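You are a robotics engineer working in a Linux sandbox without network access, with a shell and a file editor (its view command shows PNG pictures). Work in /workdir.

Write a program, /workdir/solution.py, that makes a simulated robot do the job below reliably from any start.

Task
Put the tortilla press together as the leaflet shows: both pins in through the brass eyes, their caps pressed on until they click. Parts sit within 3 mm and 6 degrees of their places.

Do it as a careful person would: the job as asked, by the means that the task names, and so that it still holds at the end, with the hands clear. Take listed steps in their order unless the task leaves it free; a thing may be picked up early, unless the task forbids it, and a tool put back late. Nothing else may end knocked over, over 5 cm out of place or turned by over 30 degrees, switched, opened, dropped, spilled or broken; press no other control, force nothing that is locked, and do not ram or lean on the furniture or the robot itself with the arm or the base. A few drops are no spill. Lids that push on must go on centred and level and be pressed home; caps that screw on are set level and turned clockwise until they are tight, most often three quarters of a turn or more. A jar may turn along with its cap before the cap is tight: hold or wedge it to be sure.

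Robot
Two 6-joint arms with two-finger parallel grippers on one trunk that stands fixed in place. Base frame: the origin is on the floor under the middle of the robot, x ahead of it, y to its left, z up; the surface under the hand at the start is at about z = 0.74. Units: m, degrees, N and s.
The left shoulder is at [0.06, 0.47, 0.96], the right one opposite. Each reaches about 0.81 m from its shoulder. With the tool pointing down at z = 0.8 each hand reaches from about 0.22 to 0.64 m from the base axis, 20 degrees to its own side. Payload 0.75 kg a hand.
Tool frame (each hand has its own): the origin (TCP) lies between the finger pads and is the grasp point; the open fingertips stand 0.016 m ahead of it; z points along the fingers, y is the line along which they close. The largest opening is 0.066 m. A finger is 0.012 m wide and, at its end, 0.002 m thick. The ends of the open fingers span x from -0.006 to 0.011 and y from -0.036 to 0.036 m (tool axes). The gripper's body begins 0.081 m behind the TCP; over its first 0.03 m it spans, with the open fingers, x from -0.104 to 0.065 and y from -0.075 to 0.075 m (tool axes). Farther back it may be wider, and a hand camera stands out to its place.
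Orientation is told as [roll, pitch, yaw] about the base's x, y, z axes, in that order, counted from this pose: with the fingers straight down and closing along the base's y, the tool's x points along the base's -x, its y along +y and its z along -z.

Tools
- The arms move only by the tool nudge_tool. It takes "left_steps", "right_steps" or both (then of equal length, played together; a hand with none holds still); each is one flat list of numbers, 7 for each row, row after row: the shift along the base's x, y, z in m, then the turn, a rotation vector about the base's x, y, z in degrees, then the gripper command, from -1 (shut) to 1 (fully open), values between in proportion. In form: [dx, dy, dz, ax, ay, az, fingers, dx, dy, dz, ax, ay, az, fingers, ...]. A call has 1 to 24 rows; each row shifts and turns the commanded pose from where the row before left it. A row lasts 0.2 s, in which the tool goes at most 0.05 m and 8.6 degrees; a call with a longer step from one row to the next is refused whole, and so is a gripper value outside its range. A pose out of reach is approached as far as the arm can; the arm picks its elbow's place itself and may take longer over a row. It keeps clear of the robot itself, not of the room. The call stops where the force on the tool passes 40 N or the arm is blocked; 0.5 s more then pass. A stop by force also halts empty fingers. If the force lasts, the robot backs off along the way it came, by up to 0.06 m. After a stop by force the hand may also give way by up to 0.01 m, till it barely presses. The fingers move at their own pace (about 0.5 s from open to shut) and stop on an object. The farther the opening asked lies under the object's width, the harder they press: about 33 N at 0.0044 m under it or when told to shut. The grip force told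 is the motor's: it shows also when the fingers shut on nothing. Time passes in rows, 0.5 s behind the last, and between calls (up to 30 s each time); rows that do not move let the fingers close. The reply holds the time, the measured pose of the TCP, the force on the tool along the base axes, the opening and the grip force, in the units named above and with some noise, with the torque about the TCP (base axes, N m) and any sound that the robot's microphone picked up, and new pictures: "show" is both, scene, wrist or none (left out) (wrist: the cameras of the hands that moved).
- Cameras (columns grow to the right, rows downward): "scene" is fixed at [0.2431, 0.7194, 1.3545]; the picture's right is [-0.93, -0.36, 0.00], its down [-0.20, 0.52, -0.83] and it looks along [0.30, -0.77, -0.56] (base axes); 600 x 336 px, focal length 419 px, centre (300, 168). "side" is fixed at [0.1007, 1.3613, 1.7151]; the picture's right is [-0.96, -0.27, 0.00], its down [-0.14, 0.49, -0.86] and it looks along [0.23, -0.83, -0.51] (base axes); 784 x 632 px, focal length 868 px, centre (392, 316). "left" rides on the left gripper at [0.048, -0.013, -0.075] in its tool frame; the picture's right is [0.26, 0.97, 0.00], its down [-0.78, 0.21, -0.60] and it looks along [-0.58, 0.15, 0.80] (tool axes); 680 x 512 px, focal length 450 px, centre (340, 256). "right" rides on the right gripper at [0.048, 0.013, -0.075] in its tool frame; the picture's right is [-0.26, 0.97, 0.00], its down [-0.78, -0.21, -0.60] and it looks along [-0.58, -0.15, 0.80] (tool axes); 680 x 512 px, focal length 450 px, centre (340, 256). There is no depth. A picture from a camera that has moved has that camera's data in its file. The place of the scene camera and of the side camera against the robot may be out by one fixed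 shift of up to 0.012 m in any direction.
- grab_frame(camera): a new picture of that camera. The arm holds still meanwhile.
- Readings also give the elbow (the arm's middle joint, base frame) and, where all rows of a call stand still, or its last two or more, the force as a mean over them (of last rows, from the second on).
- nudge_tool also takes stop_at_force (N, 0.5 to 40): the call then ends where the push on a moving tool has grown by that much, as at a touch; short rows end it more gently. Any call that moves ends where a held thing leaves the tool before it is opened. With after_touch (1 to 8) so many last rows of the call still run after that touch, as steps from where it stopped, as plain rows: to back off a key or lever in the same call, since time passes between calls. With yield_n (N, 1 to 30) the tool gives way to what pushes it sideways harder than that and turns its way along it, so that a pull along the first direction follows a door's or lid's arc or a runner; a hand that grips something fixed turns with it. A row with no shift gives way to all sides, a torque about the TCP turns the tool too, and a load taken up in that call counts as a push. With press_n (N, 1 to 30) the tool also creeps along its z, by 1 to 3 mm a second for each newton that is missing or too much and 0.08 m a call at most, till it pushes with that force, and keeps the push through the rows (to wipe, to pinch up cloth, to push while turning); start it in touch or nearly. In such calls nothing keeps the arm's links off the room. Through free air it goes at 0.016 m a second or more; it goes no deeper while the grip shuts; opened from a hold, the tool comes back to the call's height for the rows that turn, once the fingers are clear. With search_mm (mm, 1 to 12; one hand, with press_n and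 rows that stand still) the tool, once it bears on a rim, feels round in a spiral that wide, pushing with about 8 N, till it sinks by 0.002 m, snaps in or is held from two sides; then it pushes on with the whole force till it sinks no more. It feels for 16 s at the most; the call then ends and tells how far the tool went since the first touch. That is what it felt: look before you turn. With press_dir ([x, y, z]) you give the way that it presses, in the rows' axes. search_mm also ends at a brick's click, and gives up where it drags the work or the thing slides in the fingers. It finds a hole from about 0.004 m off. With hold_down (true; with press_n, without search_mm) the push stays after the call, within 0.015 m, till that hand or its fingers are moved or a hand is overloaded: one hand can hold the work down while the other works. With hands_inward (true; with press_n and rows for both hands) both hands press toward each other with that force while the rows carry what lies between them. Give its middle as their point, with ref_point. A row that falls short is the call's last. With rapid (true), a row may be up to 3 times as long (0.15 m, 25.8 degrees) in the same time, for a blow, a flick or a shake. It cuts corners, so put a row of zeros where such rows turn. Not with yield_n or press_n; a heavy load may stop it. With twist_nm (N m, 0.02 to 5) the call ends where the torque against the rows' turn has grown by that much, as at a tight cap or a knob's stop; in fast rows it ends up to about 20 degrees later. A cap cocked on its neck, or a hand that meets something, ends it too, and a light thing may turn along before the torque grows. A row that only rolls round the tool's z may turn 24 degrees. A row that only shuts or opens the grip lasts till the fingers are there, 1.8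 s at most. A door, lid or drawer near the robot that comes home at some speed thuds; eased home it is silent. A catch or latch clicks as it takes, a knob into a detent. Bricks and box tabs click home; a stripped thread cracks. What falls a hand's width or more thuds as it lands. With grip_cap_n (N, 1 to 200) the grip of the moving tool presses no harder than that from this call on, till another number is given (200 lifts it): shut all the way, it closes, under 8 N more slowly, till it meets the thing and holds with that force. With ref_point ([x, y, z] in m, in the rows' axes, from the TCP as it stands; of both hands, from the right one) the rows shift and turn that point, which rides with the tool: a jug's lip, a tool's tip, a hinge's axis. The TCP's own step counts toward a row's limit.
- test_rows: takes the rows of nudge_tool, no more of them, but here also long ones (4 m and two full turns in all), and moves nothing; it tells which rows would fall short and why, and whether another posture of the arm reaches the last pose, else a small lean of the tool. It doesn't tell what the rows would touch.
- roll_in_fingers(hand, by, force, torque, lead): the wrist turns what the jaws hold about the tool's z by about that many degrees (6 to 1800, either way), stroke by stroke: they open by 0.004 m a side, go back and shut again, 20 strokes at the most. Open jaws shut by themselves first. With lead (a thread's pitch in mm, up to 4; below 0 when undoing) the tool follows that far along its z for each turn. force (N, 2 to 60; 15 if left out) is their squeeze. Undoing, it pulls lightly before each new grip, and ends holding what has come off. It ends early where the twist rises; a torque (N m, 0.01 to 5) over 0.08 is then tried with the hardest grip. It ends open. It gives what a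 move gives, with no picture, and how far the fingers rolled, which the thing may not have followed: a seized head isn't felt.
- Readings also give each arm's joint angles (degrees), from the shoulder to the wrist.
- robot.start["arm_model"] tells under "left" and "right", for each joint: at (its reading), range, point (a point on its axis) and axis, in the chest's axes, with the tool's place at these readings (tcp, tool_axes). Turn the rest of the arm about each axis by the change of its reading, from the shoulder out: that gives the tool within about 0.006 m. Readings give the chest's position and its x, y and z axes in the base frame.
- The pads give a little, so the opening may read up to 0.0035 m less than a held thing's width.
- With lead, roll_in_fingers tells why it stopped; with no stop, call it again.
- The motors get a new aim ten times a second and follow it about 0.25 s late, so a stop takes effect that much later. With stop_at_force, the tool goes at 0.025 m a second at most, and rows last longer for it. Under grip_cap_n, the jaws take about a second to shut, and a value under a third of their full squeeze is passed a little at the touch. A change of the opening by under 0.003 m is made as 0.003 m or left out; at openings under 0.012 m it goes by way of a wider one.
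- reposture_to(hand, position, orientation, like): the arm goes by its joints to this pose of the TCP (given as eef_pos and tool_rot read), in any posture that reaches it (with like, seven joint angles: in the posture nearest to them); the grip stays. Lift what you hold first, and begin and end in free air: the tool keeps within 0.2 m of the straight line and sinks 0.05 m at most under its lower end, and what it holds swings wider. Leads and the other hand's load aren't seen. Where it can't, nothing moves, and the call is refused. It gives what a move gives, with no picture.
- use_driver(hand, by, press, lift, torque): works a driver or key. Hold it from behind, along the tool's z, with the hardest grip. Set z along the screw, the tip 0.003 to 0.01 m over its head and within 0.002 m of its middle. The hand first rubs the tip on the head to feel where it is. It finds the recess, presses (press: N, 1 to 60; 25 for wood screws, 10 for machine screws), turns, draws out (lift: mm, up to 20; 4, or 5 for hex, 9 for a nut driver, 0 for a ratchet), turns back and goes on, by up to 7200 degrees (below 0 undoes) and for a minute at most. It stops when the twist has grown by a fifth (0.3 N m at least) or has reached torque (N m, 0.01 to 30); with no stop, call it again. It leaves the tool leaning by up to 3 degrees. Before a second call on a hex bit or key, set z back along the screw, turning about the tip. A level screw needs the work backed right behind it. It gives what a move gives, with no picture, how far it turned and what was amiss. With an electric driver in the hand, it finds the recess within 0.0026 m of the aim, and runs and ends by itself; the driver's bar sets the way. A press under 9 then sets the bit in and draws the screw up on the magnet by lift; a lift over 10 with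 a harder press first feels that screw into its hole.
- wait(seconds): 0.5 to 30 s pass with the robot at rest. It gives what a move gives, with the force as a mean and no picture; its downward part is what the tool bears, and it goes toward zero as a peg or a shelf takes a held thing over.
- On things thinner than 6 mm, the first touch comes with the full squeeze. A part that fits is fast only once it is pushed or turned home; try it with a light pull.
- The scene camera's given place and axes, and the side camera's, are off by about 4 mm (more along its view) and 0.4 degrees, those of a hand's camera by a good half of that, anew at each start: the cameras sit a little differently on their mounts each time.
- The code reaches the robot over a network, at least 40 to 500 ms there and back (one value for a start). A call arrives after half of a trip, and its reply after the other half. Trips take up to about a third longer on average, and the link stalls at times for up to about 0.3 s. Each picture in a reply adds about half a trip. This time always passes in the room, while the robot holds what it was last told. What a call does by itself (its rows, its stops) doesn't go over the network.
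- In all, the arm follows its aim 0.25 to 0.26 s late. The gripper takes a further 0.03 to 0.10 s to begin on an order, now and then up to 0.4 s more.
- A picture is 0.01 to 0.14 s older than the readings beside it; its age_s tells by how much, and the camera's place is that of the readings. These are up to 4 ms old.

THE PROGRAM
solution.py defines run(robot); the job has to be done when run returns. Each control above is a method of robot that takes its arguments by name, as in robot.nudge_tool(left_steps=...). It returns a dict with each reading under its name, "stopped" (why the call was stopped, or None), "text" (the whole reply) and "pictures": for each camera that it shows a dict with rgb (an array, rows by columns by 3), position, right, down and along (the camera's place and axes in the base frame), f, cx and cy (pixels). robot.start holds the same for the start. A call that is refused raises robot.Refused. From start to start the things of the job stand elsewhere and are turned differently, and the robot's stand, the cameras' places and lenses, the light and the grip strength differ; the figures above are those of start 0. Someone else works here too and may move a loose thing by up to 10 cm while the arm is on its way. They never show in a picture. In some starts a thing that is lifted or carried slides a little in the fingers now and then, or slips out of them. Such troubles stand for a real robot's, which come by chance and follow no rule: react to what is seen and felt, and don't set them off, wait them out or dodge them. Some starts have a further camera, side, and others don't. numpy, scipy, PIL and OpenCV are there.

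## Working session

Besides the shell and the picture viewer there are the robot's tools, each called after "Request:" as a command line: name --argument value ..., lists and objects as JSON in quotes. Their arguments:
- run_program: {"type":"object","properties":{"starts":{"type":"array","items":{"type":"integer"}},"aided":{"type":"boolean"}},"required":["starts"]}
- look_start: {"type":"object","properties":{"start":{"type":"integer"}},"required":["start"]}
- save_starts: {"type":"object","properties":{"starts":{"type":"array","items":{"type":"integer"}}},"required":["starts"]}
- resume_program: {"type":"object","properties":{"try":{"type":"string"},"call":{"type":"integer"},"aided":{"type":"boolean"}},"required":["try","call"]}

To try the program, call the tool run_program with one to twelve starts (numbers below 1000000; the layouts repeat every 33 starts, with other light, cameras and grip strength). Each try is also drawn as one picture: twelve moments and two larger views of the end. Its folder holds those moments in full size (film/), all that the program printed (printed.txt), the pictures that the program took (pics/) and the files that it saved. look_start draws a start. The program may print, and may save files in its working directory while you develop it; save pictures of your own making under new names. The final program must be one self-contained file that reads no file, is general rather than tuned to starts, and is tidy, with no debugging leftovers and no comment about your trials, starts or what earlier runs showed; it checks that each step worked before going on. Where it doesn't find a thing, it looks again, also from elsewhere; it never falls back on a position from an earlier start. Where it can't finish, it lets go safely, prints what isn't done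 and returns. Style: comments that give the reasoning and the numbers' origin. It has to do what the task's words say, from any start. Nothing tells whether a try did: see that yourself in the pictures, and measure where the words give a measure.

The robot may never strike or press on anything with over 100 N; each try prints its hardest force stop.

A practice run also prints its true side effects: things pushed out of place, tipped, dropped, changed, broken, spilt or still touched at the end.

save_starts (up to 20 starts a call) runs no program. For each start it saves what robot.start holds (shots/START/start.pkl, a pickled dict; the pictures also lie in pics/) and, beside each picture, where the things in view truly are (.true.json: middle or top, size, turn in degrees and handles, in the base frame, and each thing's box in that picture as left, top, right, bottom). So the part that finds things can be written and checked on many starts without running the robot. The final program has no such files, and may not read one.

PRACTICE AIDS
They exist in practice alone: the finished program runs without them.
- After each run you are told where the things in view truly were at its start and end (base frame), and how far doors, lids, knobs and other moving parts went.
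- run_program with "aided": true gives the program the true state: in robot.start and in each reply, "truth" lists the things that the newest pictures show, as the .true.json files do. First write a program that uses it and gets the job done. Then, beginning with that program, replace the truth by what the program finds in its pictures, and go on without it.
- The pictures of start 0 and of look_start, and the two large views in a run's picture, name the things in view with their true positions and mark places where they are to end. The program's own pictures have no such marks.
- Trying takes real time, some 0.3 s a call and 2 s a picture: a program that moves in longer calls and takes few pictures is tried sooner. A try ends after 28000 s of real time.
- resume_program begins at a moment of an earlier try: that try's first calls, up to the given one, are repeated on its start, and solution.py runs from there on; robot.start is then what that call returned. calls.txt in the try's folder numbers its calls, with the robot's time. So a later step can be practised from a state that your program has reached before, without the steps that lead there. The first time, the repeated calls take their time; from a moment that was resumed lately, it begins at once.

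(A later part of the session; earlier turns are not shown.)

```bash
cd /workdir; python3 -c "
import numpy,scipy,cv2,PIL;print(numpy.__version__,scipy.__version__,cv2.__version__,PIL.__version__)"; python3 -c "import matplotlib" ; which gcc g++ cc; python3 - <<'E'
import json,pickle
for s in range(33):
    d=pickle.load(open(f'shots/{s}/start.pkl','rb'))
    th={}
    for c in d['pictures']:
        for t in json.load(open(f'shots/{s}/pics/000_{c}.true.json'))['things']:
            th[(t['name'],tuple(t['centre']))]=t
    print('---',s,list(d['pictures']),d['left_eef_pos'],d['right_eef_pos'],d['chest position'],d['pictures']['scene']['position'],d['pictures']['scene']['f'],d['pictures']['left']['f'])
    for k,t in th.items():
        print('   ',t['name'][:12],t['centre'],t['size'],t['yaw'],t['tilt'],t['foot_top_z'], [k for k in t if k not in('name','centre','size','yaw','tilt','foot_top_z','box')])
E
```

```text
2.3.5 1.16.1 4.12.0 12.3.0
--- 0 ['scene', 'right', 'left', 'side'] [0.3502, 0.0448, 1.0213] [0.3502, -0.2271, 1.0545] [-0.0, -0.0002, 0.96] [0.2431 0.7194 1.3545] 418.7 449.9
    press base [0.437, -0.046, 0.805] [0.18, 0.25, 0.107] -107.0 0 [0.752, 0.859] []
    top plate [0.548, 0.234, 0.772] [0.17, 0.2, 0.04] 179.0 0 [0.752, 0.792] []
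    brass wear b [0.597, -0.262, 0.766] [0.024, 0.04, 0.028] -54.0 0 [0.752, 0.78] []
    walnut lever [0.467, -0.208, 0.765] [0.024, 0.263, 0.026] -88.0 0 [0.752, 0.778] []
    red-headed p [0.492, -0.32, 0.762] [0.02, 0.02, 0.094] 174.0 90 [0.752, 0.772] []
    red-headed p [0.417, -0.322, 0.762] [0.02, 0.02, 0.094] 174.0 90 [0.752, 0.772] []
    red pin cap [0.331, 0.208, 0.762] [0.02, 0.02, 0.02] 176.0 90 [0.752, 0.772] []
    red pin cap [0.333, 0.118, 0.762] [0.02, 0.02, 0.02] 176.0 90 [0.752, 0.772] []
    grey prep bo [0.459, -0.058, 0.752] [0.68, 0.33, 0.025] -88.0 0 [0.74, 0.765] []
--- 1 ['scene', 'right', 'left', 'side'] [0.3455, 0.071, 1.0248] [0.4086, -0.2378, 1.0264] [0.0001, -0.0001, 0.9599] [-0.1514  0.6019  1.8548] 461.6 449.9
    press base [0.523, 0.011, 0.805] [0.18, 0.25, 0.107] -91.0 0 [0.752, 0.859] []
    top plate [0.551, 0.272, 0.772] [0.17, 0.2, 0.04] 91.0 0 [0.752, 0.792] []
    brass wear b [0.614, -0.315, 0.766] [0.024, 0.04, 0.028] 175.0 0 [0.752, 0.78] []
    walnut lever [0.441, -0.119, 0.765] [0.024, 0.263, 0.026] -97.0 0 [0.752, 0.778] []
    red-headed p [0.518, -0.252, 0.762] [0.02, 0.02, 0.094] 171.0 90 [0.752, 0.772] []
    red-headed p [0.443, -0.25, 0.762] [0.02, 0.02, 0.094] 171.0 90 [0.752, 0.772] []
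    red pin cap [0.384, 0.284, 0.762] [0.02, 0.02, 0.02] 173.0 90 [0.752, 0.772] []
    red pin cap [0.382, 0.194, 0.762] [0.02, 0.02, 0.02] 173.0 90 [0.752, 0.772] []
    grey prep bo [0.498, 0.012, 0.752] [0.68, 0.33, 0.025] -91.0 0 [0.74, 0.765] []
--- 2 ['scene', 'right', 'left', 'side'] [0.35, 0.0468, 1.0144] [0.3718, -0.264, 1.062] [-0.0002, -0.0001, 0.96] [0.4619 0.1291 1.8455] 418.9 449.9
    press base [0.495, -0.09, 0.805] [0.18, 0.25, 0.107] 15.0 0 [0.752, 0.859] []
    top plate [0.49, 0.192, 0.772] [0.17, 0.2, 0.04] -89.0 0 [0.752, 0.792] []
    brass wear b [0.598, -0.269, 0.766] [0.024, 0.04, 0.028] 47.0 0 [0.752, 0.78] []
    walnut lever [0.315, -0.309, 0.765] [0.024, 0.263, 0.026] -175.0 0 [0.752, 0.778] []
    red-headed p [0.476, -0.296, 0.762] [0.02, 0.02, 0.094] 173.0 90 [0.752, 0.772] []
    red-headed p [0.401, -0.297, 0.762] [0.02, 0.02, 0.094] 173.0 90 [0.752, 0.772] []
    red pin cap [0.325, 0.235, 0.762] [0.02, 0.02, 0.02] 175.0 90 [0.752, 0.772] []
    red pin cap [0.326, 0.145, 0.762] [0.02, 0.02, 0.02] 175.0 90 [0.752, 0.772] []
    grey prep bo [0.448, -0.033, 0.752] [0.68, 0.33, 0.025] -89.0 0 [0.74, 0.765] []
--- 3 ['scene', 'right', 'left', 'side'] [0.3422, 0.086, 0.9765] [0.3561, -0.2182, 1.0099] [-0.0, -0.0001, 0.9601] [0.9411 0.4937 1.5021] 422.3 449.9
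    press base [0.498, -0.014, 0.805] [0.18, 0.25, 0.107] 29.0 0 [0.752, 0.859] []
    top plate [0.521, 0.238, 0.772] [0.17, 0.2, 0.04] -91.0 0 [0.752, 0.792] []
    brass wear b [0.542, -0.213, 0.766] [0.024, 0.04, 0.028] -123.0 0 [0.752, 0.78] []
    walnut lever [0.326, -0.232, 0.765] [0.024, 0.263, 0.026] 179.0 0 [0.752, 0.778] []
    red-headed p [0.492, -0.249, 0.762] [0.02, 0.02, 0.094] 171.0 90 [0.752, 0.772] []
    red-headed p [0.417, -0.248, 0.762] [0.02, 0.02, 0.094] 171.0 90 [0.752, 0.772] []
    red pin cap [0.357, 0.286, 0.762] [0.02, 0.02, 0.02] 174.0 90 [0.752, 0.772] []
    red pin cap [0.355, 0.196, 0.762] [0.02, 0.02, 0.02] 174.0 90 [0.752, 0.772] []
    grey prep bo [0.472, 0.014, 0.752] [0.68, 0.33, 0.025] -91.0 0 [0.74, 0.765] []
--- 4 ['scene', 'right', 'left', 'side'] [0.3305, 0.1249, 1.0053] [0.357, -0.2173, 1.0592] [-0.0001, 0.0, 0.9602] [-0.1405 -0.4297  1.4683] 447.3 449.9
    press base [0.508, -0.022, 0.805] [0.18, 0.25, 0.107] -1.0 0 [0.752, 0.859] []
    top plate [0.49, 0.272, 0.772] [0.17, 0.2, 0.04] -89.0 0 [0.752, 0.792] []
    brass wear b [0.57, -0.274, 0.766] [0.024, 0.04, 0.028] -103.0 0 [0.752, 0.78] []
    walnut lever [0.292, -0.138, 0.765] [0.024, 0.263, 0.026] -180.0 0 [0.752, 0.778] []
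    red-headed p [0.478, -0.216, 0.762] [0.02, 0.02, 0.094] 173.0 90 [0.752, 0.772] []
    red-headed p [0.403, -0.217, 0.762] [0.02, 0.02, 0.094] 173.0 90 [0.752, 0.772] []
    red pin cap [0.324, 0.315, 0.762] [0.02, 0.02, 0.02] 176.0 90 [0.752, 0.772] []
    red pin cap [0.325, 0.225, 0.762] [0.02, 0.02, 0.02] 176.0 90 [0.752, 0.772] []
    grey prep bo [0.449, 0.047, 0.752] [0.68, 0.33, 0.025] -89.0 0 [0.74, 0.765] []
--- 5 ['scene', 'right', 'left', 'side'] [0.3429, 0.24, 1.0787] [0.3443, -0.074, 1.0199] [-0.0, 0.0002, 0.9599] [0.4562 0.763  1.6131] 380.2 449.9
    press base [0.48, 0.115, 0.805] [0.18, 0.25, 0.107] -90.0 0 [0.752, 0.859] []
    top plate [0.469, 0.396, 0.772] [0.17, 0.2, 0.04] -176.0 0 [0.752, 0.792] []
    brass wear b [0.619, -0.177, 0.766] [0.024, 0.04, 0.028] -50.0 0 [0.752, 0.78] []
    walnut lever [0.419, -0.049, 0.765] [0.024, 0.263, 0.026] -80.0 0 [0.752, 0.778] []
    red-headed p [0.48, -0.148, 0.762] [0.02, 0.02, 0.094] 172.0 90 [0.752, 0.772] []
    red-headed p [0.405, -0.148, 0.762] [0.02, 0.02, 0.094] 172.0 90 [0.752, 0.772] []
    red pin cap [0.335, 0.385, 0.762] [0.02, 0.02, 0.02] 175.0 90 [0.752, 0.772] []
    red pin cap [0.335, 0.295, 0.762] [0.02, 0.02, 0.02] 175.0 90 [0.752, 0.772] []
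    grey prep bo [0.455, 0.115, 0.752] [0.68, 0.33, 0.025] -90.0 0 [0.74, 0.765] []
--- 6 ['scene', 'right', 'left', 'side'] [0.3684, 0.1972, 1.0193] [0.3326, -0.1171, 0.9774] [0.0001, 0.0002, 0.96] [0.8579 0.3422 1.6109] 381.7 449.9
    press base [0.439, 0.05, 0.805] [0.18, 0.25, 0.107] 90.0 0 [0.752, 0.859] []
    top plate [0.489, 0.291, 0.772] [0.17, 0.2, 0.04] -88.0 0 [0.752, 0.792] []
    brass wear b [0.536, -0.124, 0.764] [0.024, 0.04, 0.028] 122.0 90 [0.752, 0.776] []
    walnut lever [0.458, -0.085, 0.765] [0.024, 0.263, 0.026] -88.0 0 [0.752, 0.778] []
    red-headed p [0.482, -0.198, 0.762] [0.02, 0.02, 0.094] 173.0 90 [0.752, 0.772] []
    red-headed p [0.407, -0.2, 0.762] [0.02, 0.02, 0.094] 173.0 90 [0.752, 0.772] []
    red pin cap [0.323, 0.331, 0.762] [0.02, 0.02, 0.02] 176.0 90 [0.752, 0.772] []
    red pin cap [0.326, 0.241, 0.762] [0.02, 0.02, 0.02] 176.0 90 [0.752, 0.772] []
    grey prep bo [0.45, 0.064, 0.752] [0.68, 0.33, 0.025] -88.0 0 [0.74, 0.765] []
--- 7 ['scene', 'right', 'left', 'side'] [0.3158, 0.1606, 1.0829] [0.324, -0.1403, 1.0035] [-0.0002, -0.0002, 0.9599] [0.8292 0.3003 1.6516] 441.4 449.9
    press base [0.443, 0.063, 0.805] [0.18, 0.25, 0.107] -91.0 0 [0.752, 0.859] []
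    top plate [0.448, 0.344, 0.772] [0.17, 0.2, 0.04] 72.0 0 [0.752, 0.792] []
    brass wear b [0.529, -0.241, 0.766] [0.024, 0.04, 0.028] 104.0 0 [0.752, 0.78] []
    walnut lever [0.304, -0.247, 0.765] [0.024, 0.263, 0.026] 9.0 0 [0.752, 0.778] []
    red-headed p [0.44, -0.2, 0.762] [0.02, 0.02, 0.094] 171.0 90 [0.752, 0.772] []
    red-headed p [0.365, -0.199, 0.762] [0.02, 0.02, 0.094] 171.0 90 [0.752, 0.772] []
    red pin cap [0.301, 0.335, 0.762] [0.02, 0.02, 0.02] 174.0 90 [0.752, 0.772] []
    red pin cap [0.3, 0.245, 0.762] [0.02, 0.02, 0.02] 174.0 90 [0.752, 0.772] []
    grey prep bo [0.418, 0.063, 0.752] [0.68, 0.33, 0.025] -91.0 0 [0.74, 0.765] []
--- 8 ['scene', 'right', 'left', 'side'] [0.3247, 0.1409, 1.0001] [0.241, -0.6633, 1.0066] [0.0001, -0.0, 0.9601] [ 0.378  -0.0909  1.9671] 461.6 449.9
    press base [0.477, 0.036, 0.805] [0.18, 0.25, 0.107] -87.0 0 [0.752, 0.859] []
    top plate [0.547, 0.236, 0.772] [0.17, 0.2, 0.04] 93.0 0 [0.752, 0.792] []
    brass wear b [0.684, -0.271, 0.754] [0.024, 0.04, 0.028] 35.0 0 [0.74, 0.768] []
    walnut lever [0.508, -0.133, 0.765] [0.024, 0.263, 0.026] -90.0 0 [0.752, 0.778] []
    red-headed p [0.529, -0.246, 0.762] [0.02, 0.02, 0.094] 172.0 90 [0.752, 0.772] []
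    red-headed p [0.454, -0.246, 0.762] [0.02, 0.02, 0.094] 172.0 90 [0.752, 0.772] []
    red pin cap [0.383, 0.286, 0.762] [0.02, 0.02, 0.02] 175.0 90 [0.752, 0.772] []
    red pin cap [0.383, 0.196, 0.762] [0.02, 0.02, 0.02] 175.0 90 [0.752, 0.772] []
    grey prep bo [0.504, 0.017, 0.752] [0.68, 0.33, 0.025] -90.0 0 [0.74, 0.765] []
--- 9 ['scene', 'right', 'left', 'side'] [0.3346, 0.1155, 1.0448] [0.3201, -0.1498, 1.0446] [0.0, -0.0001, 0.9597] [0.3374 0.6295 1.5652] 339.4 449.9
    press base [0.575, 0.036, 0.805] [0.18, 0.25, 0.107] -74.0 0 [0.752, 0.859] []
    top plate [0.595, 0.307, 0.772] [0.17, 0.2, 0.04] 4.0 0 [0.752, 0.792] []
    brass wear b [0.629, -0.279, 0.766] [0.024, 0.04, 0.028] -164.0 0 [0.752, 0.78] []
    walnut lever [0.397, 0.01, 0.765] [0.024, 0.263, 0.026] -177.0 0 [0.752, 0.778] []
    red-headed p [0.58, -0.248, 0.762] [0.02, 0.02, 0.094] 172.0 90 [0.752, 0.772] []
    red-headed p [0.505, -0.248, 0.762] [0.02, 0.02, 0.094] 172.0 90 [0.752, 0.772] []
    red pin cap [0.435, 0.285, 0.762] [0.02, 0.02, 0.02] 175.0 90 [0.752, 0.772] []
    red pin cap [0.435, 0.195, 0.762] [0.02, 0.02, 0.02] 175.0 90 [0.752, 0.772] []
    grey prep bo [0.555, 0.015, 0.752] [0.68, 0.33, 0.025] -90.0 0 [0.74, 0.765] []
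--- 10 ['scene', 'right', 'left', 'side'] [0.286, 0.0442, 1.0454] [0.3434, -0.3578, 1.0092] [0.0, -0.0002, 0.9599] [0.2751 0.674  1.3546] 398.0 449.9
    press base [0.48, -0.085, 0.805] [0.18, 0.25, 0.107] -90.0 0 [0.752, 0.859] []
    top plate [0.523, 0.148, 0.772] [0.17, 0.2, 0.04] -108.0 0 [0.752, 0.792] []
    brass wear b [0.582, -0.418, 0.766] [0.024, 0.04, 0.028] 31.0 0 [0.752, 0.78] []
    walnut lever [0.4, -0.253, 0.765] [0.024, 0.263, 0.026] -82.0 0 [0.752, 0.778] []
    red-headed p [0.48, -0.348, 0.762] [0.02, 0.02, 0.094] 172.0 90 [0.752, 0.772] []
    red-headed p [0.405, -0.348, 0.762] [0.02, 0.02, 0.094] 172.0 90 [0.752, 0.772] []
    red pin cap [0.335, 0.185, 0.762] [0.02, 0.02, 0.02] 175.0 90 [0.752, 0.772] []
    red pin cap [0.335, 0.095, 0.762] [0.02, 0.02, 0.02] 175.0 90 [0.752, 0.772] []
    grey prep bo [0.455, -0.085, 0.752] [0.68, 0.33, 0.025] -90.0 0 [0.74, 0.765] []
--- 11 ['scene', 'right', 'left', 'side'] [0.3488, 0.0524, 0.9759] [0.3905, -0.3831, 1.0648] [-0.0002, 0.0001, 0.96] [0.2884 0.5819 1.3951] 381.0 449.9
    press base [0.556, -0.14, 0.805] [0.18, 0.25, 0.107] 93.0 0 [0.752, 0.859] []
    top plate [0.594, 0.132, 0.772] [0.17, 0.2, 0.04] -17.0 0 [0.752, 0.792] []
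    brass wear b [0.621, -0.346, 0.766] [0.024, 0.04, 0.028] 45.0 0 [0.752, 0.78] []
    walnut lever [0.555, -0.271, 0.765] [0.024, 0.263, 0.026] -92.0 0 [0.752, 0.778] []
    red-headed p [0.572, -0.384, 0.762] [0.02, 0.02, 0.094] 170.0 90 [0.752, 0.772] []
    red-headed p [0.497, -0.381, 0.762] [0.02, 0.02, 0.094] 170.0 90 [0.752, 0.772] []
    red pin cap [0.448, 0.154, 0.762] [0.02, 0.02, 0.02] 172.0 90 [0.752, 0.772] []
    red pin cap [0.444, 0.064, 0.762] [0.02, 0.02, 0.02] 172.0 90 [0.752, 0.772] []
    grey prep bo [0.557, -0.121, 0.752] [0.68, 0.33, 0.025] -92.0 0 [0.74, 0.765] []
--- 12 ['scene', 'right', 'left', 'side'] [0.2664, 0.1156, 1.0787] [0.2615, -0.1244, 1.0919] [-0.0002, -0.0002, 0.9598] [0.4167 0.9253 1.2038] 419.7 449.9
    press base [0.549, 0.063, 0.805] [0.18, 0.25, 0.107] -90.0 0 [0.752, 0.859] []
    top plate [0.562, 0.345, 0.772] [0.17, 0.2, 0.04] 169.0 0 [0.752, 0.792] []
    brass wear b [0.671, -0.228, 0.766] [0.024, 0.04, 0.028] 77.0 0 [0.752, 0.78] []
    walnut lever [0.38, -0.145, 0.765] [0.024, 0.263, 0.026] 175.0 0 [0.752, 0.778] []
    red-headed p [0.548, -0.2, 0.762] [0.02, 0.02, 0.094] 172.0 90 [0.752, 0.772] []
    red-headed p [0.473, -0.2, 0.762] [0.02, 0.02, 0.094] 172.0 90 [0.752, 0.772] []
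    red pin cap [0.405, 0.333, 0.762] [0.02, 0.02, 0.02] 174.0 90 [0.752, 0.772] []
    red pin cap [0.405, 0.243, 0.762] [0.02, 0.02, 0.02] 174.0 90 [0.752, 0.772] []
    grey prep bo [0.524, 0.063, 0.752] [0.68, 0.33, 0.025] -90.0 0 [0.74, 0.765] []
--- 13 ['scene', 'right', 'left', 'side'] [0.277, 0.0835, 1.0627] [0.3395, -0.2443, 1.0867] [0.0, -0.0002, 0.96] [0.3378 0.4831 1.5812] 382.4 449.9
    press base [0.489, -0.09, 0.805] [0.18, 0.25, 0.107] -79.0 0 [0.752, 0.859] []
    top plate [0.55, 0.14, 0.772] [0.17, 0.2, 0.04] -90.0 0 [0.752, 0.792] []
    brass wear b [0.7, -0.179, 0.76] [0.024, 0.04, 0.028] -78.0 90 [0.74, 0.78] []
    walnut lever [0.509, -0.235, 0.765] [0.024, 0.263, 0.026] -90.0 0 [0.752, 0.778] []
    red-headed p [0.53, -0.348, 0.762] [0.02, 0.02, 0.094] 172.0 90 [0.752, 0.772] []
    red-headed p [0.455, -0.348, 0.762] [0.02, 0.02, 0.094] 172.0 90 [0.752, 0.772] []
    red pin cap [0.385, 0.185, 0.762] [0.02, 0.02, 0.02] 175.0 90 [0.752, 0.772] []
    red pin cap [0.385, 0.095, 0.762] [0.02, 0.02, 0.02] 175.0 90 [0.752, 0.772] []
    grey prep bo [0.505, -0.085, 0.752] [0.68, 0.33, 0.025] -90.0 0 [0.74, 0.765] []
--- 14 ['scene', 'right', 'left', 'side'] [0.3261, 0.1366, 1.0093] [0.3041, -0.1808, 1.0722] [-0.0, -0.0, 0.96] [ 0.142  -0.4715  1.6202] 461.6 449.9
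    press base [0.498, 0.035, 0.805] [0.18, 0.25, 0.107] 90.0 0 [0.752, 0.859] []
    top plate [0.518, 0.324, 0.772] [0.17, 0.2, 0.04] -110.0 0 [0.752, 0.792] []
    brass wear b [0.611, -0.275, 0.766] [0.024, 0.04, 0.028] 11.0 0 [0.752, 0.78] []
    walnut lever [0.479, -0.098, 0.765] [0.024, 0.263, 0.026] -88.0 0 [0.752, 0.778] []
    red-headed p [0.503, -0.21, 0.762] [0.02, 0.02, 0.094] 174.0 90 [0.752, 0.772] []
    red-headed p [0.428, -0.212, 0.762] [0.02, 0.02, 0.094] 174.0 90 [0.752, 0.772] []
    red pin cap [0.342, 0.318, 0.762] [0.02, 0.02, 0.02] 176.0 90 [0.752, 0.772] []
    red pin cap [0.345, 0.228, 0.762] [0.02, 0.02, 0.02] 176.0 90 [0.752, 0.772] []
    grey prep bo [0.471, 0.052, 0.752] [0.68, 0.33, 0.025] -88.0 0 [0.74, 0.765] []
--- 15 ['scene', 'right', 'left', 'side'] [0.2634, 0.1207, 1.0659] [0.3885, -0.15, 0.977] [-0.0, -0.0001, 0.9599] [0.2631 0.6883 1.5204] 334.3 449.9
    press base [0.499, 0.025, 0.805] [0.18, 0.25, 0.107] 21.0 0 [0.752, 0.859] []
    top plate [0.518, 0.335, 0.772] [0.17, 0.2, 0.04] -167.0 0 [0.752, 0.792] []
    brass wear b [0.529, -0.241, 0.766] [0.024, 0.04, 0.028] -30.0 0 [0.752, 0.78] []
    walnut lever [0.306, -0.173, 0.765] [0.024, 0.263, 0.026] 168.0 0 [0.752, 0.778] []
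    red-headed p [0.48, -0.198, 0.762] [0.02, 0.02, 0.094] 172.0 90 [0.752, 0.772] []
    red-headed p [0.405, -0.198, 0.762] [0.02, 0.02, 0.094] 172.0 90 [0.752, 0.772] []
    red pin cap [0.335, 0.335, 0.762] [0.02, 0.02, 0.02] 175.0 90 [0.752, 0.772] []
    red pin cap [0.335, 0.245, 0.762] [0.02, 0.02, 0.02] 175.0 90 [0.752, 0.772] []
    grey prep bo [0.455, 0.065, 0.752] [0.68, 0.33, 0.025] -90.0 0 [0.74, 0.765] []
--- 16 ['scene', 'right', 'left', 'side'] [0.2705, 0.1049, 1.0814] [0.318, -0.1538, 1.0382] [0.0, -0.0001, 0.9602] [0.3505 0.5881 1.6262] 364.1 449.9
    press base [0.489, 0.061, 0.805] [0.18, 0.25, 0.107] -91.0 0 [0.752, 0.859] []
< truncated lines 164-172 >
...] [0.3659, -0.2016, 1.0389] [0.0, 0.0, 0.96] [0.2944 0.745  1.4115] 371.0 449.9
    press base [0.53, 0.015, 0.805] [0.18, 0.25, 0.107] -90.0 0 [0.752, 0.859] []
    top plate [0.571, 0.249, 0.772] [0.17, 0.2, 0.04] 142.0 0 [0.752, 0.792] []
    brass wear b [0.604, -0.337, 0.754] [0.024, 0.04, 0.028] -41.0 0 [0.74, 0.768] []
    walnut lever [0.509, -0.135, 0.765] [0.024, 0.263, 0.026] -90.0 0 [0.752, 0.778] []
    red-headed p [0.53, -0.248, 0.762] [0.02, 0.02, 0.094] 172.0 90 [0.752, 0.772] []
    red-headed p [0.455, -0.248, 0.762] [0.02, 0.02, 0.094] 172.0 90 [0.752, 0.772] []
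    red pin cap [0.385, 0.285, 0.762] [0.02, 0.02, 0.02] 175.0 90 [0.752, 0.772] []
    red pin cap [0.385, 0.195, 0.762] [0.02, 0.02, 0.02] 175.0 90 [0.752, 0.772] []
    grey prep bo [0.505, 0.015, 0.752] [0.68, 0.33, 0.025] -90.0 0 [0.74, 0.765] []
--- 18 ['scene', 'right', 'left', 'side'] [0.3911, 0.1459, 0.9759] [0.2698, -0.1041, 1.0795] [-0.0001, -0.0, 0.96] [0.0636 0.8662 1.1278] 461.6 449.9
    press base [0.417, 0.045, 0.805] [0.18, 0.25, 0.107] -90.0 0 [0.752, 0.859] []
    top plate [0.474, 0.317, 0.772] [0.17, 0.2, 0.04] -17.0 0 [0.752, 0.792] []
    brass wear b [0.493, -0.224, 0.766] [0.024, 0.04, 0.028] 86.0 0 [0.752, 0.78] []
    walnut lever [0.396, -0.105, 0.765] [0.024, 0.263, 0.026] -90.0 0 [0.752, 0.778] []
    red-headed p [0.417, -0.218, 0.762] [0.02, 0.02, 0.094] 172.0 90 [0.752, 0.772] []
    red-headed p [0.342, -0.218, 0.762] [0.02, 0.02, 0.094] 172.0 90 [0.752, 0.772] []
    red pin cap [0.271, 0.315, 0.762] [0.02, 0.02, 0.02] 175.0 90 [0.752, 0.772] []
    red pin cap [0.271, 0.225, 0.762] [0.02, 0.02, 0.02] 175.0 90 [0.752, 0.772] []
    grey prep bo [0.392, 0.045, 0.752] [0.68, 0.33, 0.025] -90.0 0 [0.74, 0.765] []
    press leafle [0.721, 0.027, 0.873] [0.42, 0.193, 0.265] -85.0 0 [0.74, 1.005] []
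--- 19 ['scene', 'right', 'left', 'side'] [0.3352, 0.1129, 1.0494] [0.3278, -0.1306, 1.0531] [0.0002, 0.0001, 0.9597] [0.8532 0.071  1.6163] 415.7 449.9
    press base [0.43, 0.015, 0.805] [0.18, 0.25, 0.107] -90.0 0 [0.752, 0.859] []
    top plate [0.459, 0.27, 0.772] [0.17, 0.2, 0.04] -112.0 0 [0.752, 0.792] []
    brass wear b [0.578, -0.168, 0.754] [0.024, 0.04, 0.028] 90.0 0 [0.74, 0.768] []
    walnut lever [0.409, -0.135, 0.765] [0.024, 0.263, 0.026] -90.0 0 [0.752, 0.778] []
    red-headed p [0.43, -0.248, 0.762] [0.02, 0.02, 0.094] 172.0 90 [0.752, 0.772] []
    red-headed p [0.355, -0.248, 0.762] [0.02, 0.02, 0.094] 172.0 90 [0.752, 0.772] []
    red pin cap [0.285, 0.285, 0.762] [0.02, 0.02, 0.02] 175.0 90 [0.752, 0.772] []
    red pin cap [0.285, 0.195, 0.762] [0.02, 0.02, 0.02] 175.0 90 [0.752, 0.772] []
    grey prep bo [0.405, 0.015, 0.752] [0.68, 0.33, 0.025] -90.0 0 [0.74, 0.765] []
--- 20 ['scene', 'right', 'left', 'side'] [0.3294, 0.1296, 1.0066] [0.3744, -0.1834, 0.9768] [0.0, -0.0, 0.9601] [ 0.3404 -0.4976  1.5559] 436.5 449.9
    press base [0.52, 0.059, 0.805] [0.18, 0.25, 0.107] -90.0 0 [0.752, 0.859] []
    top plate [0.531, 0.318, 0.772] [0.17, 0.2, 0.04] -85.0 0 [0.752, 0.792] []
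    brass wear b [0.568, -0.242, 0.766] [0.024, 0.04, 0.028] -23.0 0 [0.752, 0.78] []
    walnut lever [0.34, 0.068, 0.765] [0.024, 0.263, 0.026] -8.0 0 [0.752, 0.778] []
    red-headed p [0.521, -0.203, 0.762] [0.02, 0.02, 0.094] 172.0 90 [0.752, 0.772] []
    red-headed p [0.446, -0.203, 0.762] [0.02, 0.02, 0.094] 172.0 90 [0.752, 0.772] []
    red pin cap [0.374, 0.329, 0.762] [0.02, 0.02, 0.02] 175.0 90 [0.752, 0.772] []
    red pin cap [0.375, 0.239, 0.762] [0.02, 0.02, 0.02] 175.0 90 [0.752, 0.772] []
    grey prep bo [0.495, 0.059, 0.752] [0.68, 0.33, 0.025] -90.0 0 [0.74, 0.765] []
--- 21 ['scene', 'right', 'left', 'side'] [0.3517, 0.0023, 0.9748] [0.332, -0.3347, 1.0408] [-0.0001, 0.0001, 0.96] [0.9451 0.1338 1.569 ] 416.7 449.9
    press base [0.493, -0.087, 0.805] [0.18, 0.25, 0.107] -94.0 0 [0.752, 0.859] []
    top plate [0.525, 0.161, 0.772] [0.17, 0.2, 0.04] -11.0 0 [0.752, 0.792] []
    brass wear b [0.638, -0.385, 0.752] [0.024, 0.04, 0.028] 30.0 90 [0.74, 0.764] []
    walnut lever [0.319, -0.386, 0.765] [0.024, 0.263, 0.026] -175.0 0 [0.752, 0.778] []
    red-headed p [0.472, -0.349, 0.762] [0.02, 0.02, 0.094] 171.0 90 [0.752, 0.772] []
    red-headed p [0.397, -0.349, 0.762] [0.02, 0.02, 0.094] 171.0 90 [0.752, 0.772] []
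    red pin cap [0.332, 0.185, 0.762] [0.02, 0.02, 0.02] 174.0 90 [0.752, 0.772] []
    red pin cap [0.331, 0.095, 0.762] [0.02, 0.02, 0.02] 174.0 90 [0.752, 0.772] []
    grey prep bo [0.45, -0.086, 0.752] [0.68, 0.33, 0.025] -91.0 0 [0.74, 0.765] []
--- 22 ['scene', 'right', 'left', 'side'] [0.3374, 0.1049, 1.0282] [0.3254, -0.137, 1.0505] [-0.0, 0.0001, 0.96] [0.4673 0.6646 1.5566] 347.0 449.9
    press base [0.488, 0.02, 0.805] [0.18, 0.25, 0.107] 0.0 0 [0.752, 0.859] []
    top plate [0.545, 0.287, 0.772] [0.17, 0.2, 0.04] 10.0 0 [0.752, 0.792] []
    brass wear b [0.692, -0.271, 0.766] [0.024, 0.04, 0.028] -125.0 0 [0.752, 0.78] []
    walnut lever [0.415, -0.261, 0.765] [0.024, 0.263, 0.026] 18.0 0 [0.752, 0.778] []
    red-headed p [0.584, -0.251, 0.762] [0.02, 0.02, 0.094] 174.0 90 [0.752, 0.772] []
    red-headed p [0.509, -0.253, 0.762] [0.02, 0.02, 0.094] 174.0 90 [0.752, 0.772] []
    red pin cap [0.424, 0.278, 0.762] [0.02, 0.02, 0.02] 176.0 90 [0.752, 0.772] []
    red pin cap [0.427, 0.188, 0.762] [0.02, 0.02, 0.02] 176.0 90 [0.752, 0.772] []
    grey prep bo [0.552, 0.011, 0.752] [0.68, 0.33, 0.025] -88.0 0 [0.74, 0.765] []
--- 23 ['scene', 'right', 'left', 'side'] [0.2711, 0.1031, 1.0877] [0.3687, -0.1948, 1.0187] [0.0, -0.0, 0.9599] [0.1851 0.7415 1.3797] 393.1 449.9
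    press base [0.503, 0.042, 0.805] [0.18, 0.25, 0.107] 85.0 0 [0.752, 0.859] []
    top plate [0.567, 0.306, 0.772] [0.17, 0.2, 0.04] -113.0 0 [0.752, 0.792] []
    brass wear b [0.699, -0.141, 0.752] [0.024, 0.04, 0.028] -174.0 90 [0.74, 0.764] []
    walnut lever [0.515, -0.099, 0.765] [0.024, 0.263, 0.026] -92.0 0 [0.752, 0.778] []
    red-headed p [0.533, -0.212, 0.762] [0.02, 0.02, 0.094] 170.0 90 [0.752, 0.772] []
    red-headed p [0.458, -0.21, 0.762] [0.02, 0.02, 0.094] 170.0 90 [0.752, 0.772] []
    red pin cap [0.403, 0.324, 0.762] [0.02, 0.02, 0.02] 173.0 90 [0.752, 0.772] []
    red pin cap [0.401, 0.234, 0.762] [0.02, 0.02, 0.02] 173.0 90 [0.752, 0.772] []
    grey prep bo [0.516, 0.051, 0.752] [0.68, 0.33, 0.025] -92.0 0 [0.74, 0.765] []
--- 24 ['scene', 'right', 'left', 'side'] [0.3437, 0.0804, 1.0115] [0.3845, -0.1604, 0.9763] [-0.0001, -0.0001, 0.96] [0.0841 0.9704 1.7176] 461.6 449.9
    press base [0.485, 0.019, 0.805] [0.18, 0.25, 0.107] -92.0 0 [0.752, 0.859] []
    top plate [0.476, 0.282, 0.772] [0.17, 0.2, 0.04] 6.0 0 [0.752, 0.792] []
    brass wear b [0.613, -0.275, 0.766] [0.024, 0.04, 0.028] -166.0 0 [0.752, 0.78] []
    walnut lever [0.458, -0.13, 0.765] [0.024, 0.263, 0.026] -92.0 0 [0.752, 0.778] []
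    red-headed p [0.476, -0.244, 0.762] [0.02, 0.02, 0.094] 170.0 90 [0.752, 0.772] []
    red-headed p [0.401, -0.241, 0.762] [0.02, 0.02, 0.094] 170.0 90 [0.752, 0.772] []
    red pin cap [0.349, 0.294, 0.762] [0.02, 0.02, 0.02] 173.0 90 [0.752, 0.772] []
    red pin cap [0.346, 0.204, 0.762] [0.02, 0.02, 0.02] 173.0 90 [0.752, 0.772] []
    grey prep bo [0.46, 0.02, 0.752] [0.68, 0.33, 0.025] -92.0 0 [0.74, 0.765] []
    press leafle [0.762, 0.077, 0.873] [0.42, 0.193, 0.265] -90.0 0 [0.74, 1.005] []
--- 25 ['scene', 'right', 'left', 'side'] [0.3494, 0.0509, 1.0195] [0.3895, -0.3882, 1.0187] [0.0, -0.0002, 0.96] [0.8145 0.4278 1.5801] 435.4 449.9
    press base [0.477, -0.09, 0.805] [0.18, 0.25, 0.107] -89.0 0 [0.752, 0.859] []
    top plate [0.486, 0.184, 0.772] [0.17, 0.2, 0.04] -151.0 0 [0.752, 0.792] []
    brass wear b [0.637, -0.387, 0.754] [0.024, 0.04, 0.028] -153.0 0 [0.74, 0.768] []
    walnut lever [0.316, -0.284, 0.765] [0.024, 0.263, 0.026] 178.0 0 [0.752, 0.778] []
    red-headed p [0.48, -0.353, 0.762] [0.02, 0.02, 0.094] 172.0 90 [0.752, 0.772] []
    red-headed p [0.405, -0.354, 0.762] [0.02, 0.02, 0.094] 172.0 90 [0.752, 0.772] []
    red pin cap [0.329, 0.178, 0.762] [0.02, 0.02, 0.02] 175.0 90 [0.752, 0.772] []
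    red pin cap [0.33, 0.088, 0.762] [0.02, 0.02, 0.02] 175.0 90 [0.752, 0.772] []
    grey prep bo [0.452, -0.091, 0.752] [0.68, 0.33, 0.025] -89.0 0 [0.74, 0.765] []
--- 26 ['scene', 'right', 'left', 'side'] [0.3414, 0.0926, 1.0163] [0.4153, -0.337, 1.0691] [0.0, 0.0, 0.9599] [0.2549 0.6994 1.4473] 374.1 449.9
    press base [0.473, -0.036, 0.805] [0.18, 0.25, 0.107] -89.0 0 [0.752, 0.859] []
    top plate [0.516, 0.222, 0.772] [0.17, 0.2, 0.04] 22.0 0 [0.752, 0.792] []
    brass wear b [0.569, -0.342, 0.766] [0.024, 0.04, 0.028] -58.0 0 [0.752, 0.78] []
    walnut lever [0.417, -0.218, 0.765] [0.024, 0.263, 0.026] -85.0 0 [0.752, 0.778] []
    red-headed p [0.478, -0.299, 0.762] [0.02, 0.02, 0.094] 173.0 90 [0.752, 0.772] []
    red-headed p [0.403, -0.3, 0.762] [0.02, 0.02, 0.094] 173.0 90 [0.752, 0.772] []
    red pin cap [0.324, 0.231, 0.762] [0.02, 0.02, 0.02] 176.0 90 [0.752, 0.772] []
    red pin cap [0.325, 0.141, 0.762] [0.02, 0.02, 0.02] 176.0 90 [0.752, 0.772] []
    grey prep bo [0.448, -0.037, 0.752] [0.68, 0.33, 0.025] -89.0 0 [0.74, 0.765] []
--- 27 ['scene', 'right', 'left', 'side'] [0.282, 0.0638, 1.0554] [0.3463, -0.2327, 1.0189] [0.0001, 0.0, 0.96] [0.5537 0.5977 1.5552] 374.5 449.9
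    press base [0.49, -0.019, 0.805] [0.18, 0.25, 0.107] -71.0 0 [0.752, 0.859] []
    top plate [0.489, 0.272, 0.772] [0.17, 0.2, 0.04] 164.0 0 [0.752, 0.792] []
    brass wear b [0.62, -0.185, 0.766] [0.024, 0.04, 0.028] -23.0 0 [0.752, 0.78] []
    walnut lever [0.308, -0.025, 0.765] [0.024, 0.263, 0.026] -4.0 0 [0.752, 0.778] []
    red-headed p [0.483, -0.249, 0.762] [0.02, 0.02, 0.094] 173.0 90 [0.752, 0.772] []
    red-headed p [0.408, -0.25, 0.762] [0.02, 0.02, 0.094] 173.0 90 [0.752, 0.772] []
    red pin cap [0.327, 0.281, 0.762] [0.02, 0.02, 0.02] 176.0 90 [0.752, 0.772] []
    red pin cap [0.329, 0.191, 0.762] [0.02, 0.02, 0.02] 176.0 90 [0.752, 0.772] []
    grey prep bo [0.453, 0.013, 0.752] [0.68, 0.33, 0.025] -89.0 0 [0.74, 0.765] []
--- 28 ['scene', 'right', 'left', 'side'] [0.2731, 0.0977, 1.0763] [0.3662, -0.2006, 1.0182] [-0.0001, -0.0002, 0.9599] [0.7314 0.909  1.5917] 461.6 449.9
    press base [0.427, 0.008, 0.805] [0.18, 0.25, 0.107] -90.0 0 [0.752, 0.859] []
    top plate [0.447, 0.233, 0.772] [0.17, 0.2, 0.04] -90.0 0 [0.752, 0.792] []
    brass wear b [0.484, -0.288, 0.766] [0.024, 0.04, 0.028] -42.0 0 [0.752, 0.78] []
    walnut lever [0.405, -0.142, 0.765] [0.024, 0.263, 0.026] -90.0 0 [0.752, 0.778] []
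    red-headed p [0.427, -0.255, 0.762] [0.02, 0.02, 0.094] 172.0 90 [0.752, 0.772] []
    red-headed p [0.352, -0.255, 0.762] [0.02, 0.02, 0.094] 172.0 90 [0.752, 0.772] []
    red pin cap [0.282, 0.277, 0.762] [0.02, 0.02, 0.02] 175.0 90 [0.752, 0.772] []
    red pin cap [0.282, 0.187, 0.762] [0.02, 0.02, 0.02] 175.0 90 [0.752, 0.772] []
    grey prep bo [0.402, 0.008, 0.752] [0.68, 0.33, 0.025] -90.0 0 [0.74, 0.765] []
    press leafle [0.692, 0.014, 0.873] [0.42, 0.193, 0.265] -87.0 0 [0.74, 1.005] []
--- 29 ['scene', 'right', 'left', 'side'] [0.3395, 0.0969, 1.0026] [0.3113, -0.1677, 1.0732] [-0.0001, -0.0, 0.96] [0.2271 0.6962 1.3576] 421.8 449.9
    press base [0.483, -0.045, 0.805] [0.18, 0.25, 0.107] -88.0 0 [0.752, 0.859] []
    top plate [0.535, 0.209, 0.772] [0.17, 0.2, 0.04] 89.0 0 [0.752, 0.792] []
    brass wear b [0.547, -0.241, 0.766] [0.024, 0.04, 0.028] 67.0 0 [0.752, 0.78] []
    walnut lever [0.468, -0.196, 0.765] [0.024, 0.263, 0.026] -88.0 0 [0.752, 0.778] []
    red-headed p [0.495, -0.307, 0.762] [0.02, 0.02, 0.094] 174.0 90 [0.752, 0.772] []
    red-headed p [0.42, -0.311, 0.762] [0.02, 0.02, 0.094] 174.0 90 [0.752, 0.772] []
    red pin cap [0.327, 0.219, 0.762] [0.02, 0.02, 0.02] 177.0 90 [0.752, 0.772] []
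    red pin cap [0.331, 0.129, 0.762] [0.02, 0.02, 0.02] 177.0 90 [0.752, 0.772] []
    grey prep bo [0.458, -0.046, 0.752] [0.68, 0.33, 0.025] -88.0 0 [0.74, 0.765] []
--- 30 ['scene', 'right', 'left', 'side'] [0.2848, 0.0479, 1.0409] [0.3984, -0.3028, 1.0835] [0.0002, -0.0, 0.9601] [0.8199 0.129  1.6377] 409.3 449.9
    press base [0.435, -0.048, 0.805] [0.18, 0.25, 0.107] -90.0 0 [0.752, 0.859] []
    top plate [0.459, 0.18, 0.772] [0.17, 0.2, 0.04] 15.0 0 [0.752, 0.792] []
    brass wear b [0.523, -0.369, 0.766] [0.024, 0.04, 0.028] -74.0 0 [0.752, 0.78] []
    walnut lever [0.302, -0.324, 0.765] [0.024, 0.263, 0.026] -169.0 0 [0.752, 0.778] []
    red-headed p [0.436, -0.311, 0.762] [0.02, 0.02, 0.094] 172.0 90 [0.752, 0.772] []
    red-headed p [0.361, -0.311, 0.762] [0.02, 0.02, 0.094] 172.0 90 [0.752, 0.772] []
    red pin cap [0.289, 0.221, 0.762] [0.02, 0.02, 0.02] 175.0 90 [0.752, 0.772] []
    red pin cap [0.29, 0.131, 0.762] [0.02, 0.02, 0.02] 175.0 90 [0.752, 0.772] []
    grey prep bo [0.41, -0.048, 0.752] [0.68, 0.33, 0.025] -90.0 0 [0.74, 0.765] []
--- 31 ['scene', 'right', 'left', 'side'] [0.333, 0.1191, 1.0121] [0.316, -0.1584, 1.0307] [-0.0001, 0.0, 0.9599] [0.15   0.8058 1.7978] 461.6 449.9
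    press base [0.534, 0.026, 0.805] [0.18, 0.25, 0.107] -89.0 0 [0.752, 0.859] []
    top plate [0.569, 0.27, 0.772] [0.17, 0.2, 0.04] -178.0 0 [0.752, 0.792] []
    brass wear b [0.675, -0.19, 0.766] [0.024, 0.04, 0.028] 55.0 0 [0.752, 0.78] []
    walnut lever [0.354, -0.2, 0.765] [0.024, 0.263, 0.026] -175.0 0 [0.752, 0.778] []
    red-headed p [0.537, -0.237, 0.762] [0.02, 0.02, 0.094] 173.0 90 [0.752, 0.772] []
    red-headed p [0.462, -0.238, 0.762] [0.02, 0.02, 0.094] 173.0 90 [0.752, 0.772] []
    red pin cap [0.385, 0.294, 0.762] [0.02, 0.02, 0.02] 175.0 90 [0.752, 0.772] []
    red pin cap [0.386, 0.204, 0.762] [0.02, 0.02, 0.02] 175.0 90 [0.752, 0.772] []
    grey prep bo [0.509, 0.025, 0.752] [0.68, 0.33, 0.025] -89.0 0 [0.74, 0.765] []
--- 32 ['scene', 'right', 'left', 'side'] [0.3459, 0.0696, 0.9763] [0.388, -0.3031, 1.0374] [0.0001, 0.0, 0.9601] [0.9516 0.3751 1.4939] 423.1 449.9
    press base [0.531, -0.019, 0.805] [0.18, 0.25, 0.107] -94.0 0 [0.752, 0.859] []
    top plate [0.585, 0.192, 0.772] [0.17, 0.2, 0.04] -98.0 0 [0.752, 0.792] []
    brass wear b [0.666, -0.322, 0.766] [0.024, 0.04, 0.028] -125.0 0 [0.752, 0.78] []
    walnut lever [0.354, -0.245, 0.765] [0.024, 0.263, 0.026] 9.0 0 [0.752, 0.778] []
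    red-headed p [0.529, -0.298, 0.762] [0.02, 0.02, 0.094] 172.0 90 [0.752, 0.772] []
    red-headed p [0.454, -0.297, 0.762] [0.02, 0.02, 0.094] 172.0 90 [0.752, 0.772] []
    red pin cap [0.386, 0.236, 0.762] [0.02, 0.02, 0.02] 174.0 90 [0.752, 0.772] []
    red pin cap [0.386, 0.146, 0.762] [0.02, 0.02, 0.02] 174.0 90 [0.752, 0.772] []
    grey prep bo [0.505, -0.035, 0.752] [0.68, 0.33, 0.025] -90.0 0 [0.74, 0.765] []Traceback (most recent call last):
  File "<string>", line 1, in <module>
    import matplotlib
ModuleNotFoundError: No module named 'matplotlib'
which: no gcc in (/usr/local/sbin:/usr/local/bin:/usr/sbin:/usr/bin:/sbin:/bin)
which: no g++ in (/usr/local/sbin:/usr/local/bin:/usr/sbin:/usr/bin:/sbin:/bin)
which: no cc in (/usr/local/sbin:/usr/local/bin:/usr/sbin:/usr/bin:/sbin:/bin)
```

```bash
cd /workdir; mkdir -p tmp; cat > mont.py <<'E'
import sys,cv2,numpy as np
def mont(files,out,cols=3,scale=1.0,labels=None):
    ims=[cv2.imread(f) if isinstance(f,str) else f for f in files]
    ims=[cv2.resize(i,None,fx=scale,fy=scale,interpolation=cv2.INTER_AREA if scale<1 else cv2.INTER_CUBIC) for i in ims]
    h=max(i.shape[0] for i in ims);w=max(i.shape[1] for i in ims)
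    rows=(len(ims)+cols-1)//cols
    M=np.zeros((rows*h,cols*w,3),np.uint8)
    for k,i in enumerate(ims):
        r,c=divmod(k,cols);M[r*h:r*h+i.shape[0],c*w:c*w+i.shape[1]]=i
        lab=labels[k] if labels else (files[k][-28:] if isinstance(files[k],str) else str(k))
        cv2.putText(M,str(lab),(c*w+3,r*h+14),0,0.45,(0,255,0),1)
    cv2.imwrite(out,M)
if __name__=='__main__':
    mont(sys.argv[4:],sys.argv[1],int(sys.argv[2]),float(sys.argv[3]))
E
python3 mont.py tmp/m1.png 3 1 shots/{0,1,2,3,4,5,6,7,8,9,10,11}/pics/000_scene.png
```

```text
(no output)
```

View /workdir/tmp/m1.png

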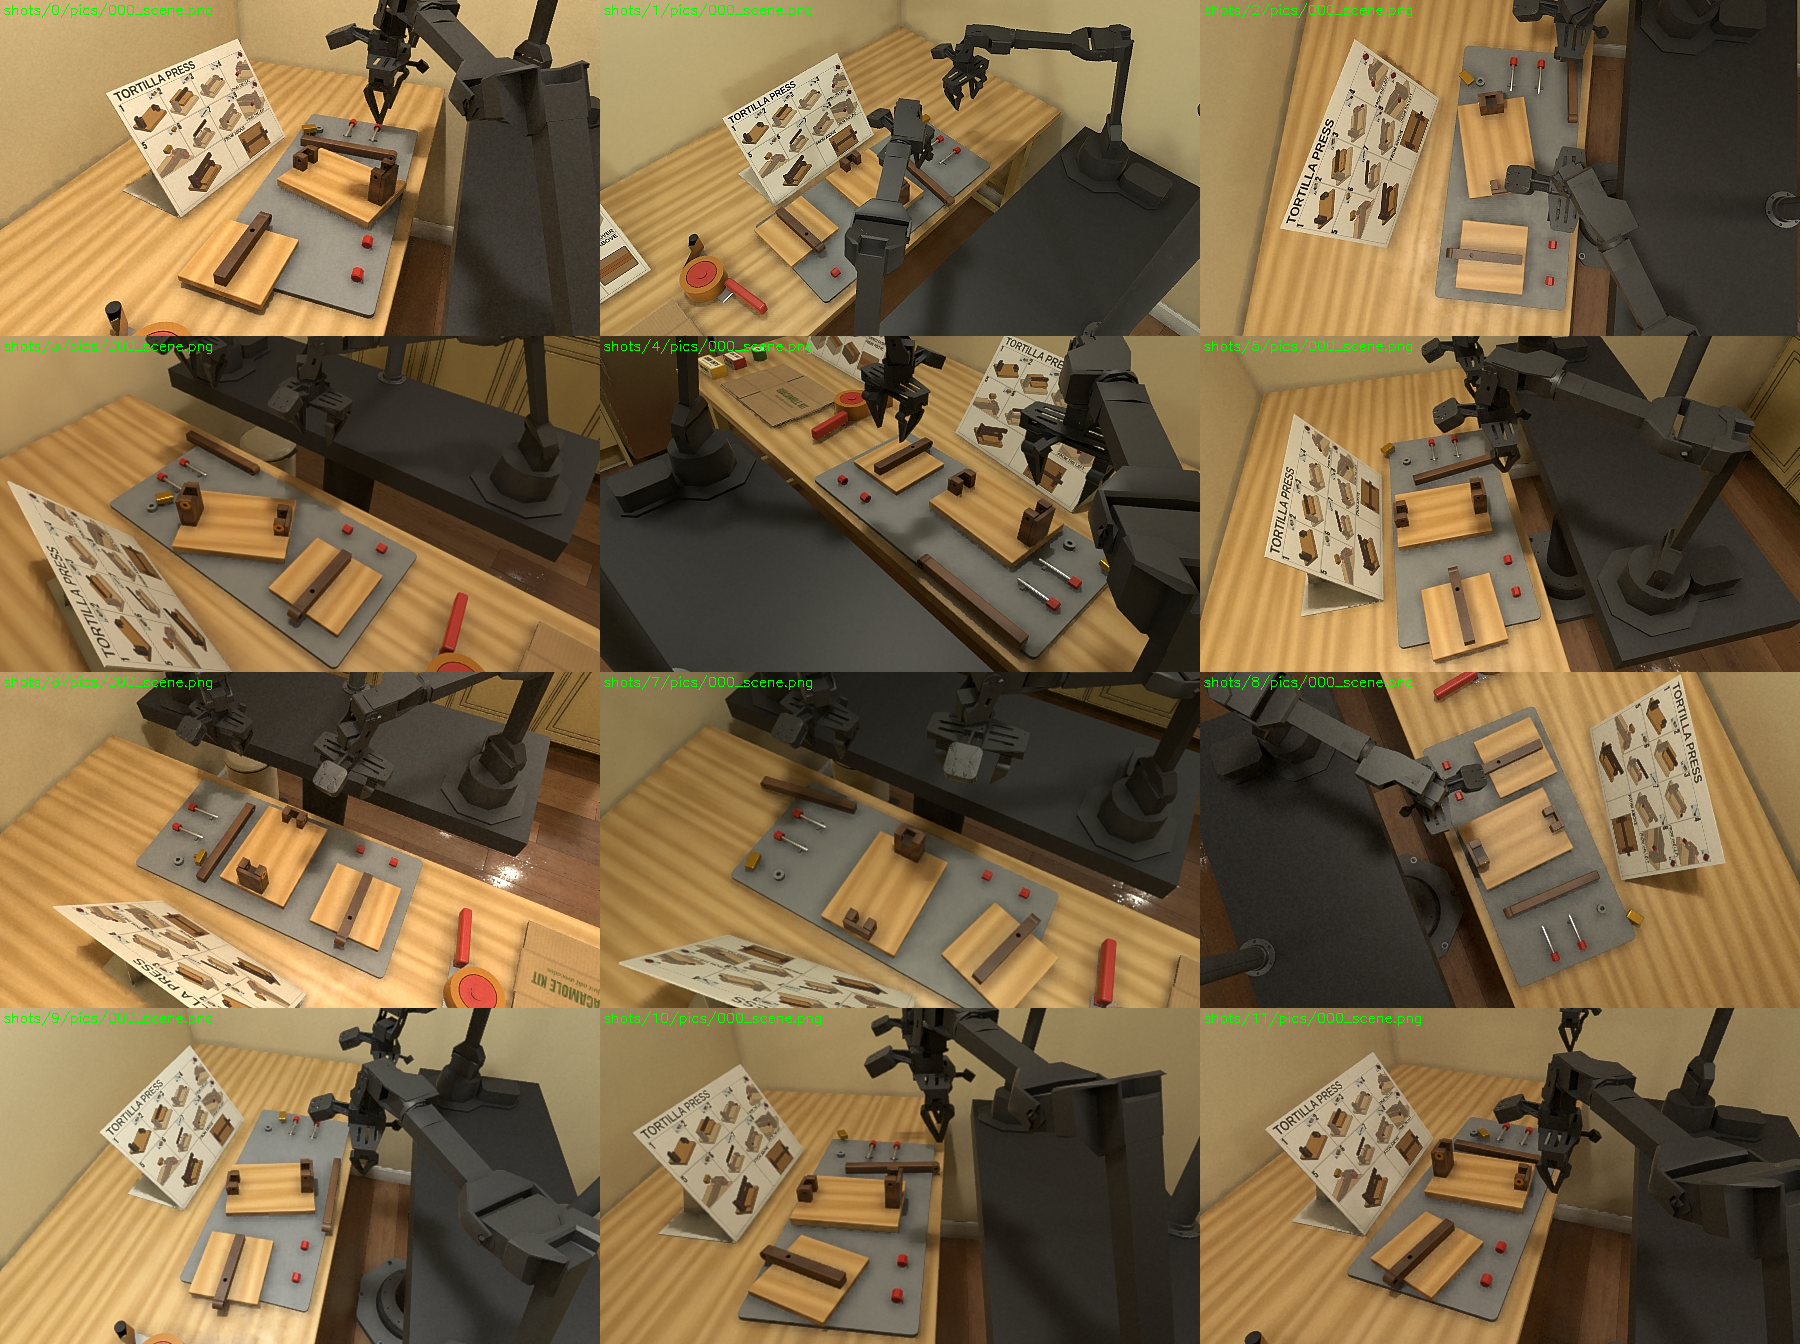

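```bash
cd /workdir; cat > solution.py <<'E'
import numpy as np, pickle
from scipy.spatial.transform import Rotation as Rot
R0=np.diag([-1.,1,-1])
def rpy(a): return Rot.from_euler('xyz',a,degrees=True).as_matrix()@R0
class Arm:
    def __init__(s,robot,h):
        s.r=robot;s.h=h;s.p=np.array(robot.start[h+'_eef_pos']);s.R=rpy(robot.start[h+'_tool_rot']);s.g=1
    def go(s,p,a,g=None,**kw):
        R=rpy(a);p=np.array(p,float)
        if g is not None:s.g=g
        rv=Rot.from_matrix(R@s.R.T).as_rotvec(degrees=True);d=p-s.p
        n=int(max(np.linalg.norm(d)/.04,np.linalg.norm(rv)/8,0))+1
        rows=[[*(d/n),*(rv/n),s.g]]*n+[[0]*6+[s.g]]*2
        while rows:
            o=s.r.nudge_tool(**{s.h+'_steps':[float(x) for r in rows[:24] for x in r]},**kw);rows=rows[24:]
        s.p=p;s.R=R
        print('CMD',p,a);print(o['text'])
        return o
def run(robot):
    L=Arm(robot,'left');R=Arm(robot,'right')
    print(robot.start.get('truth'))
    L.go([.3,.3,1.05],[0,0,0])
    for y in (-.16,-.06,.04,.12):
        for x,z in((.60,.93),(.54,.86)):
            R.go([x,y,z+.03],[0,-30,10])
            o=robot.grab_frame(camera='right')
    print(o.keys(), o['text'])
    print([k for k in dir(robot) if not k.startswith('_')])
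E
```

```text
(no output)
```

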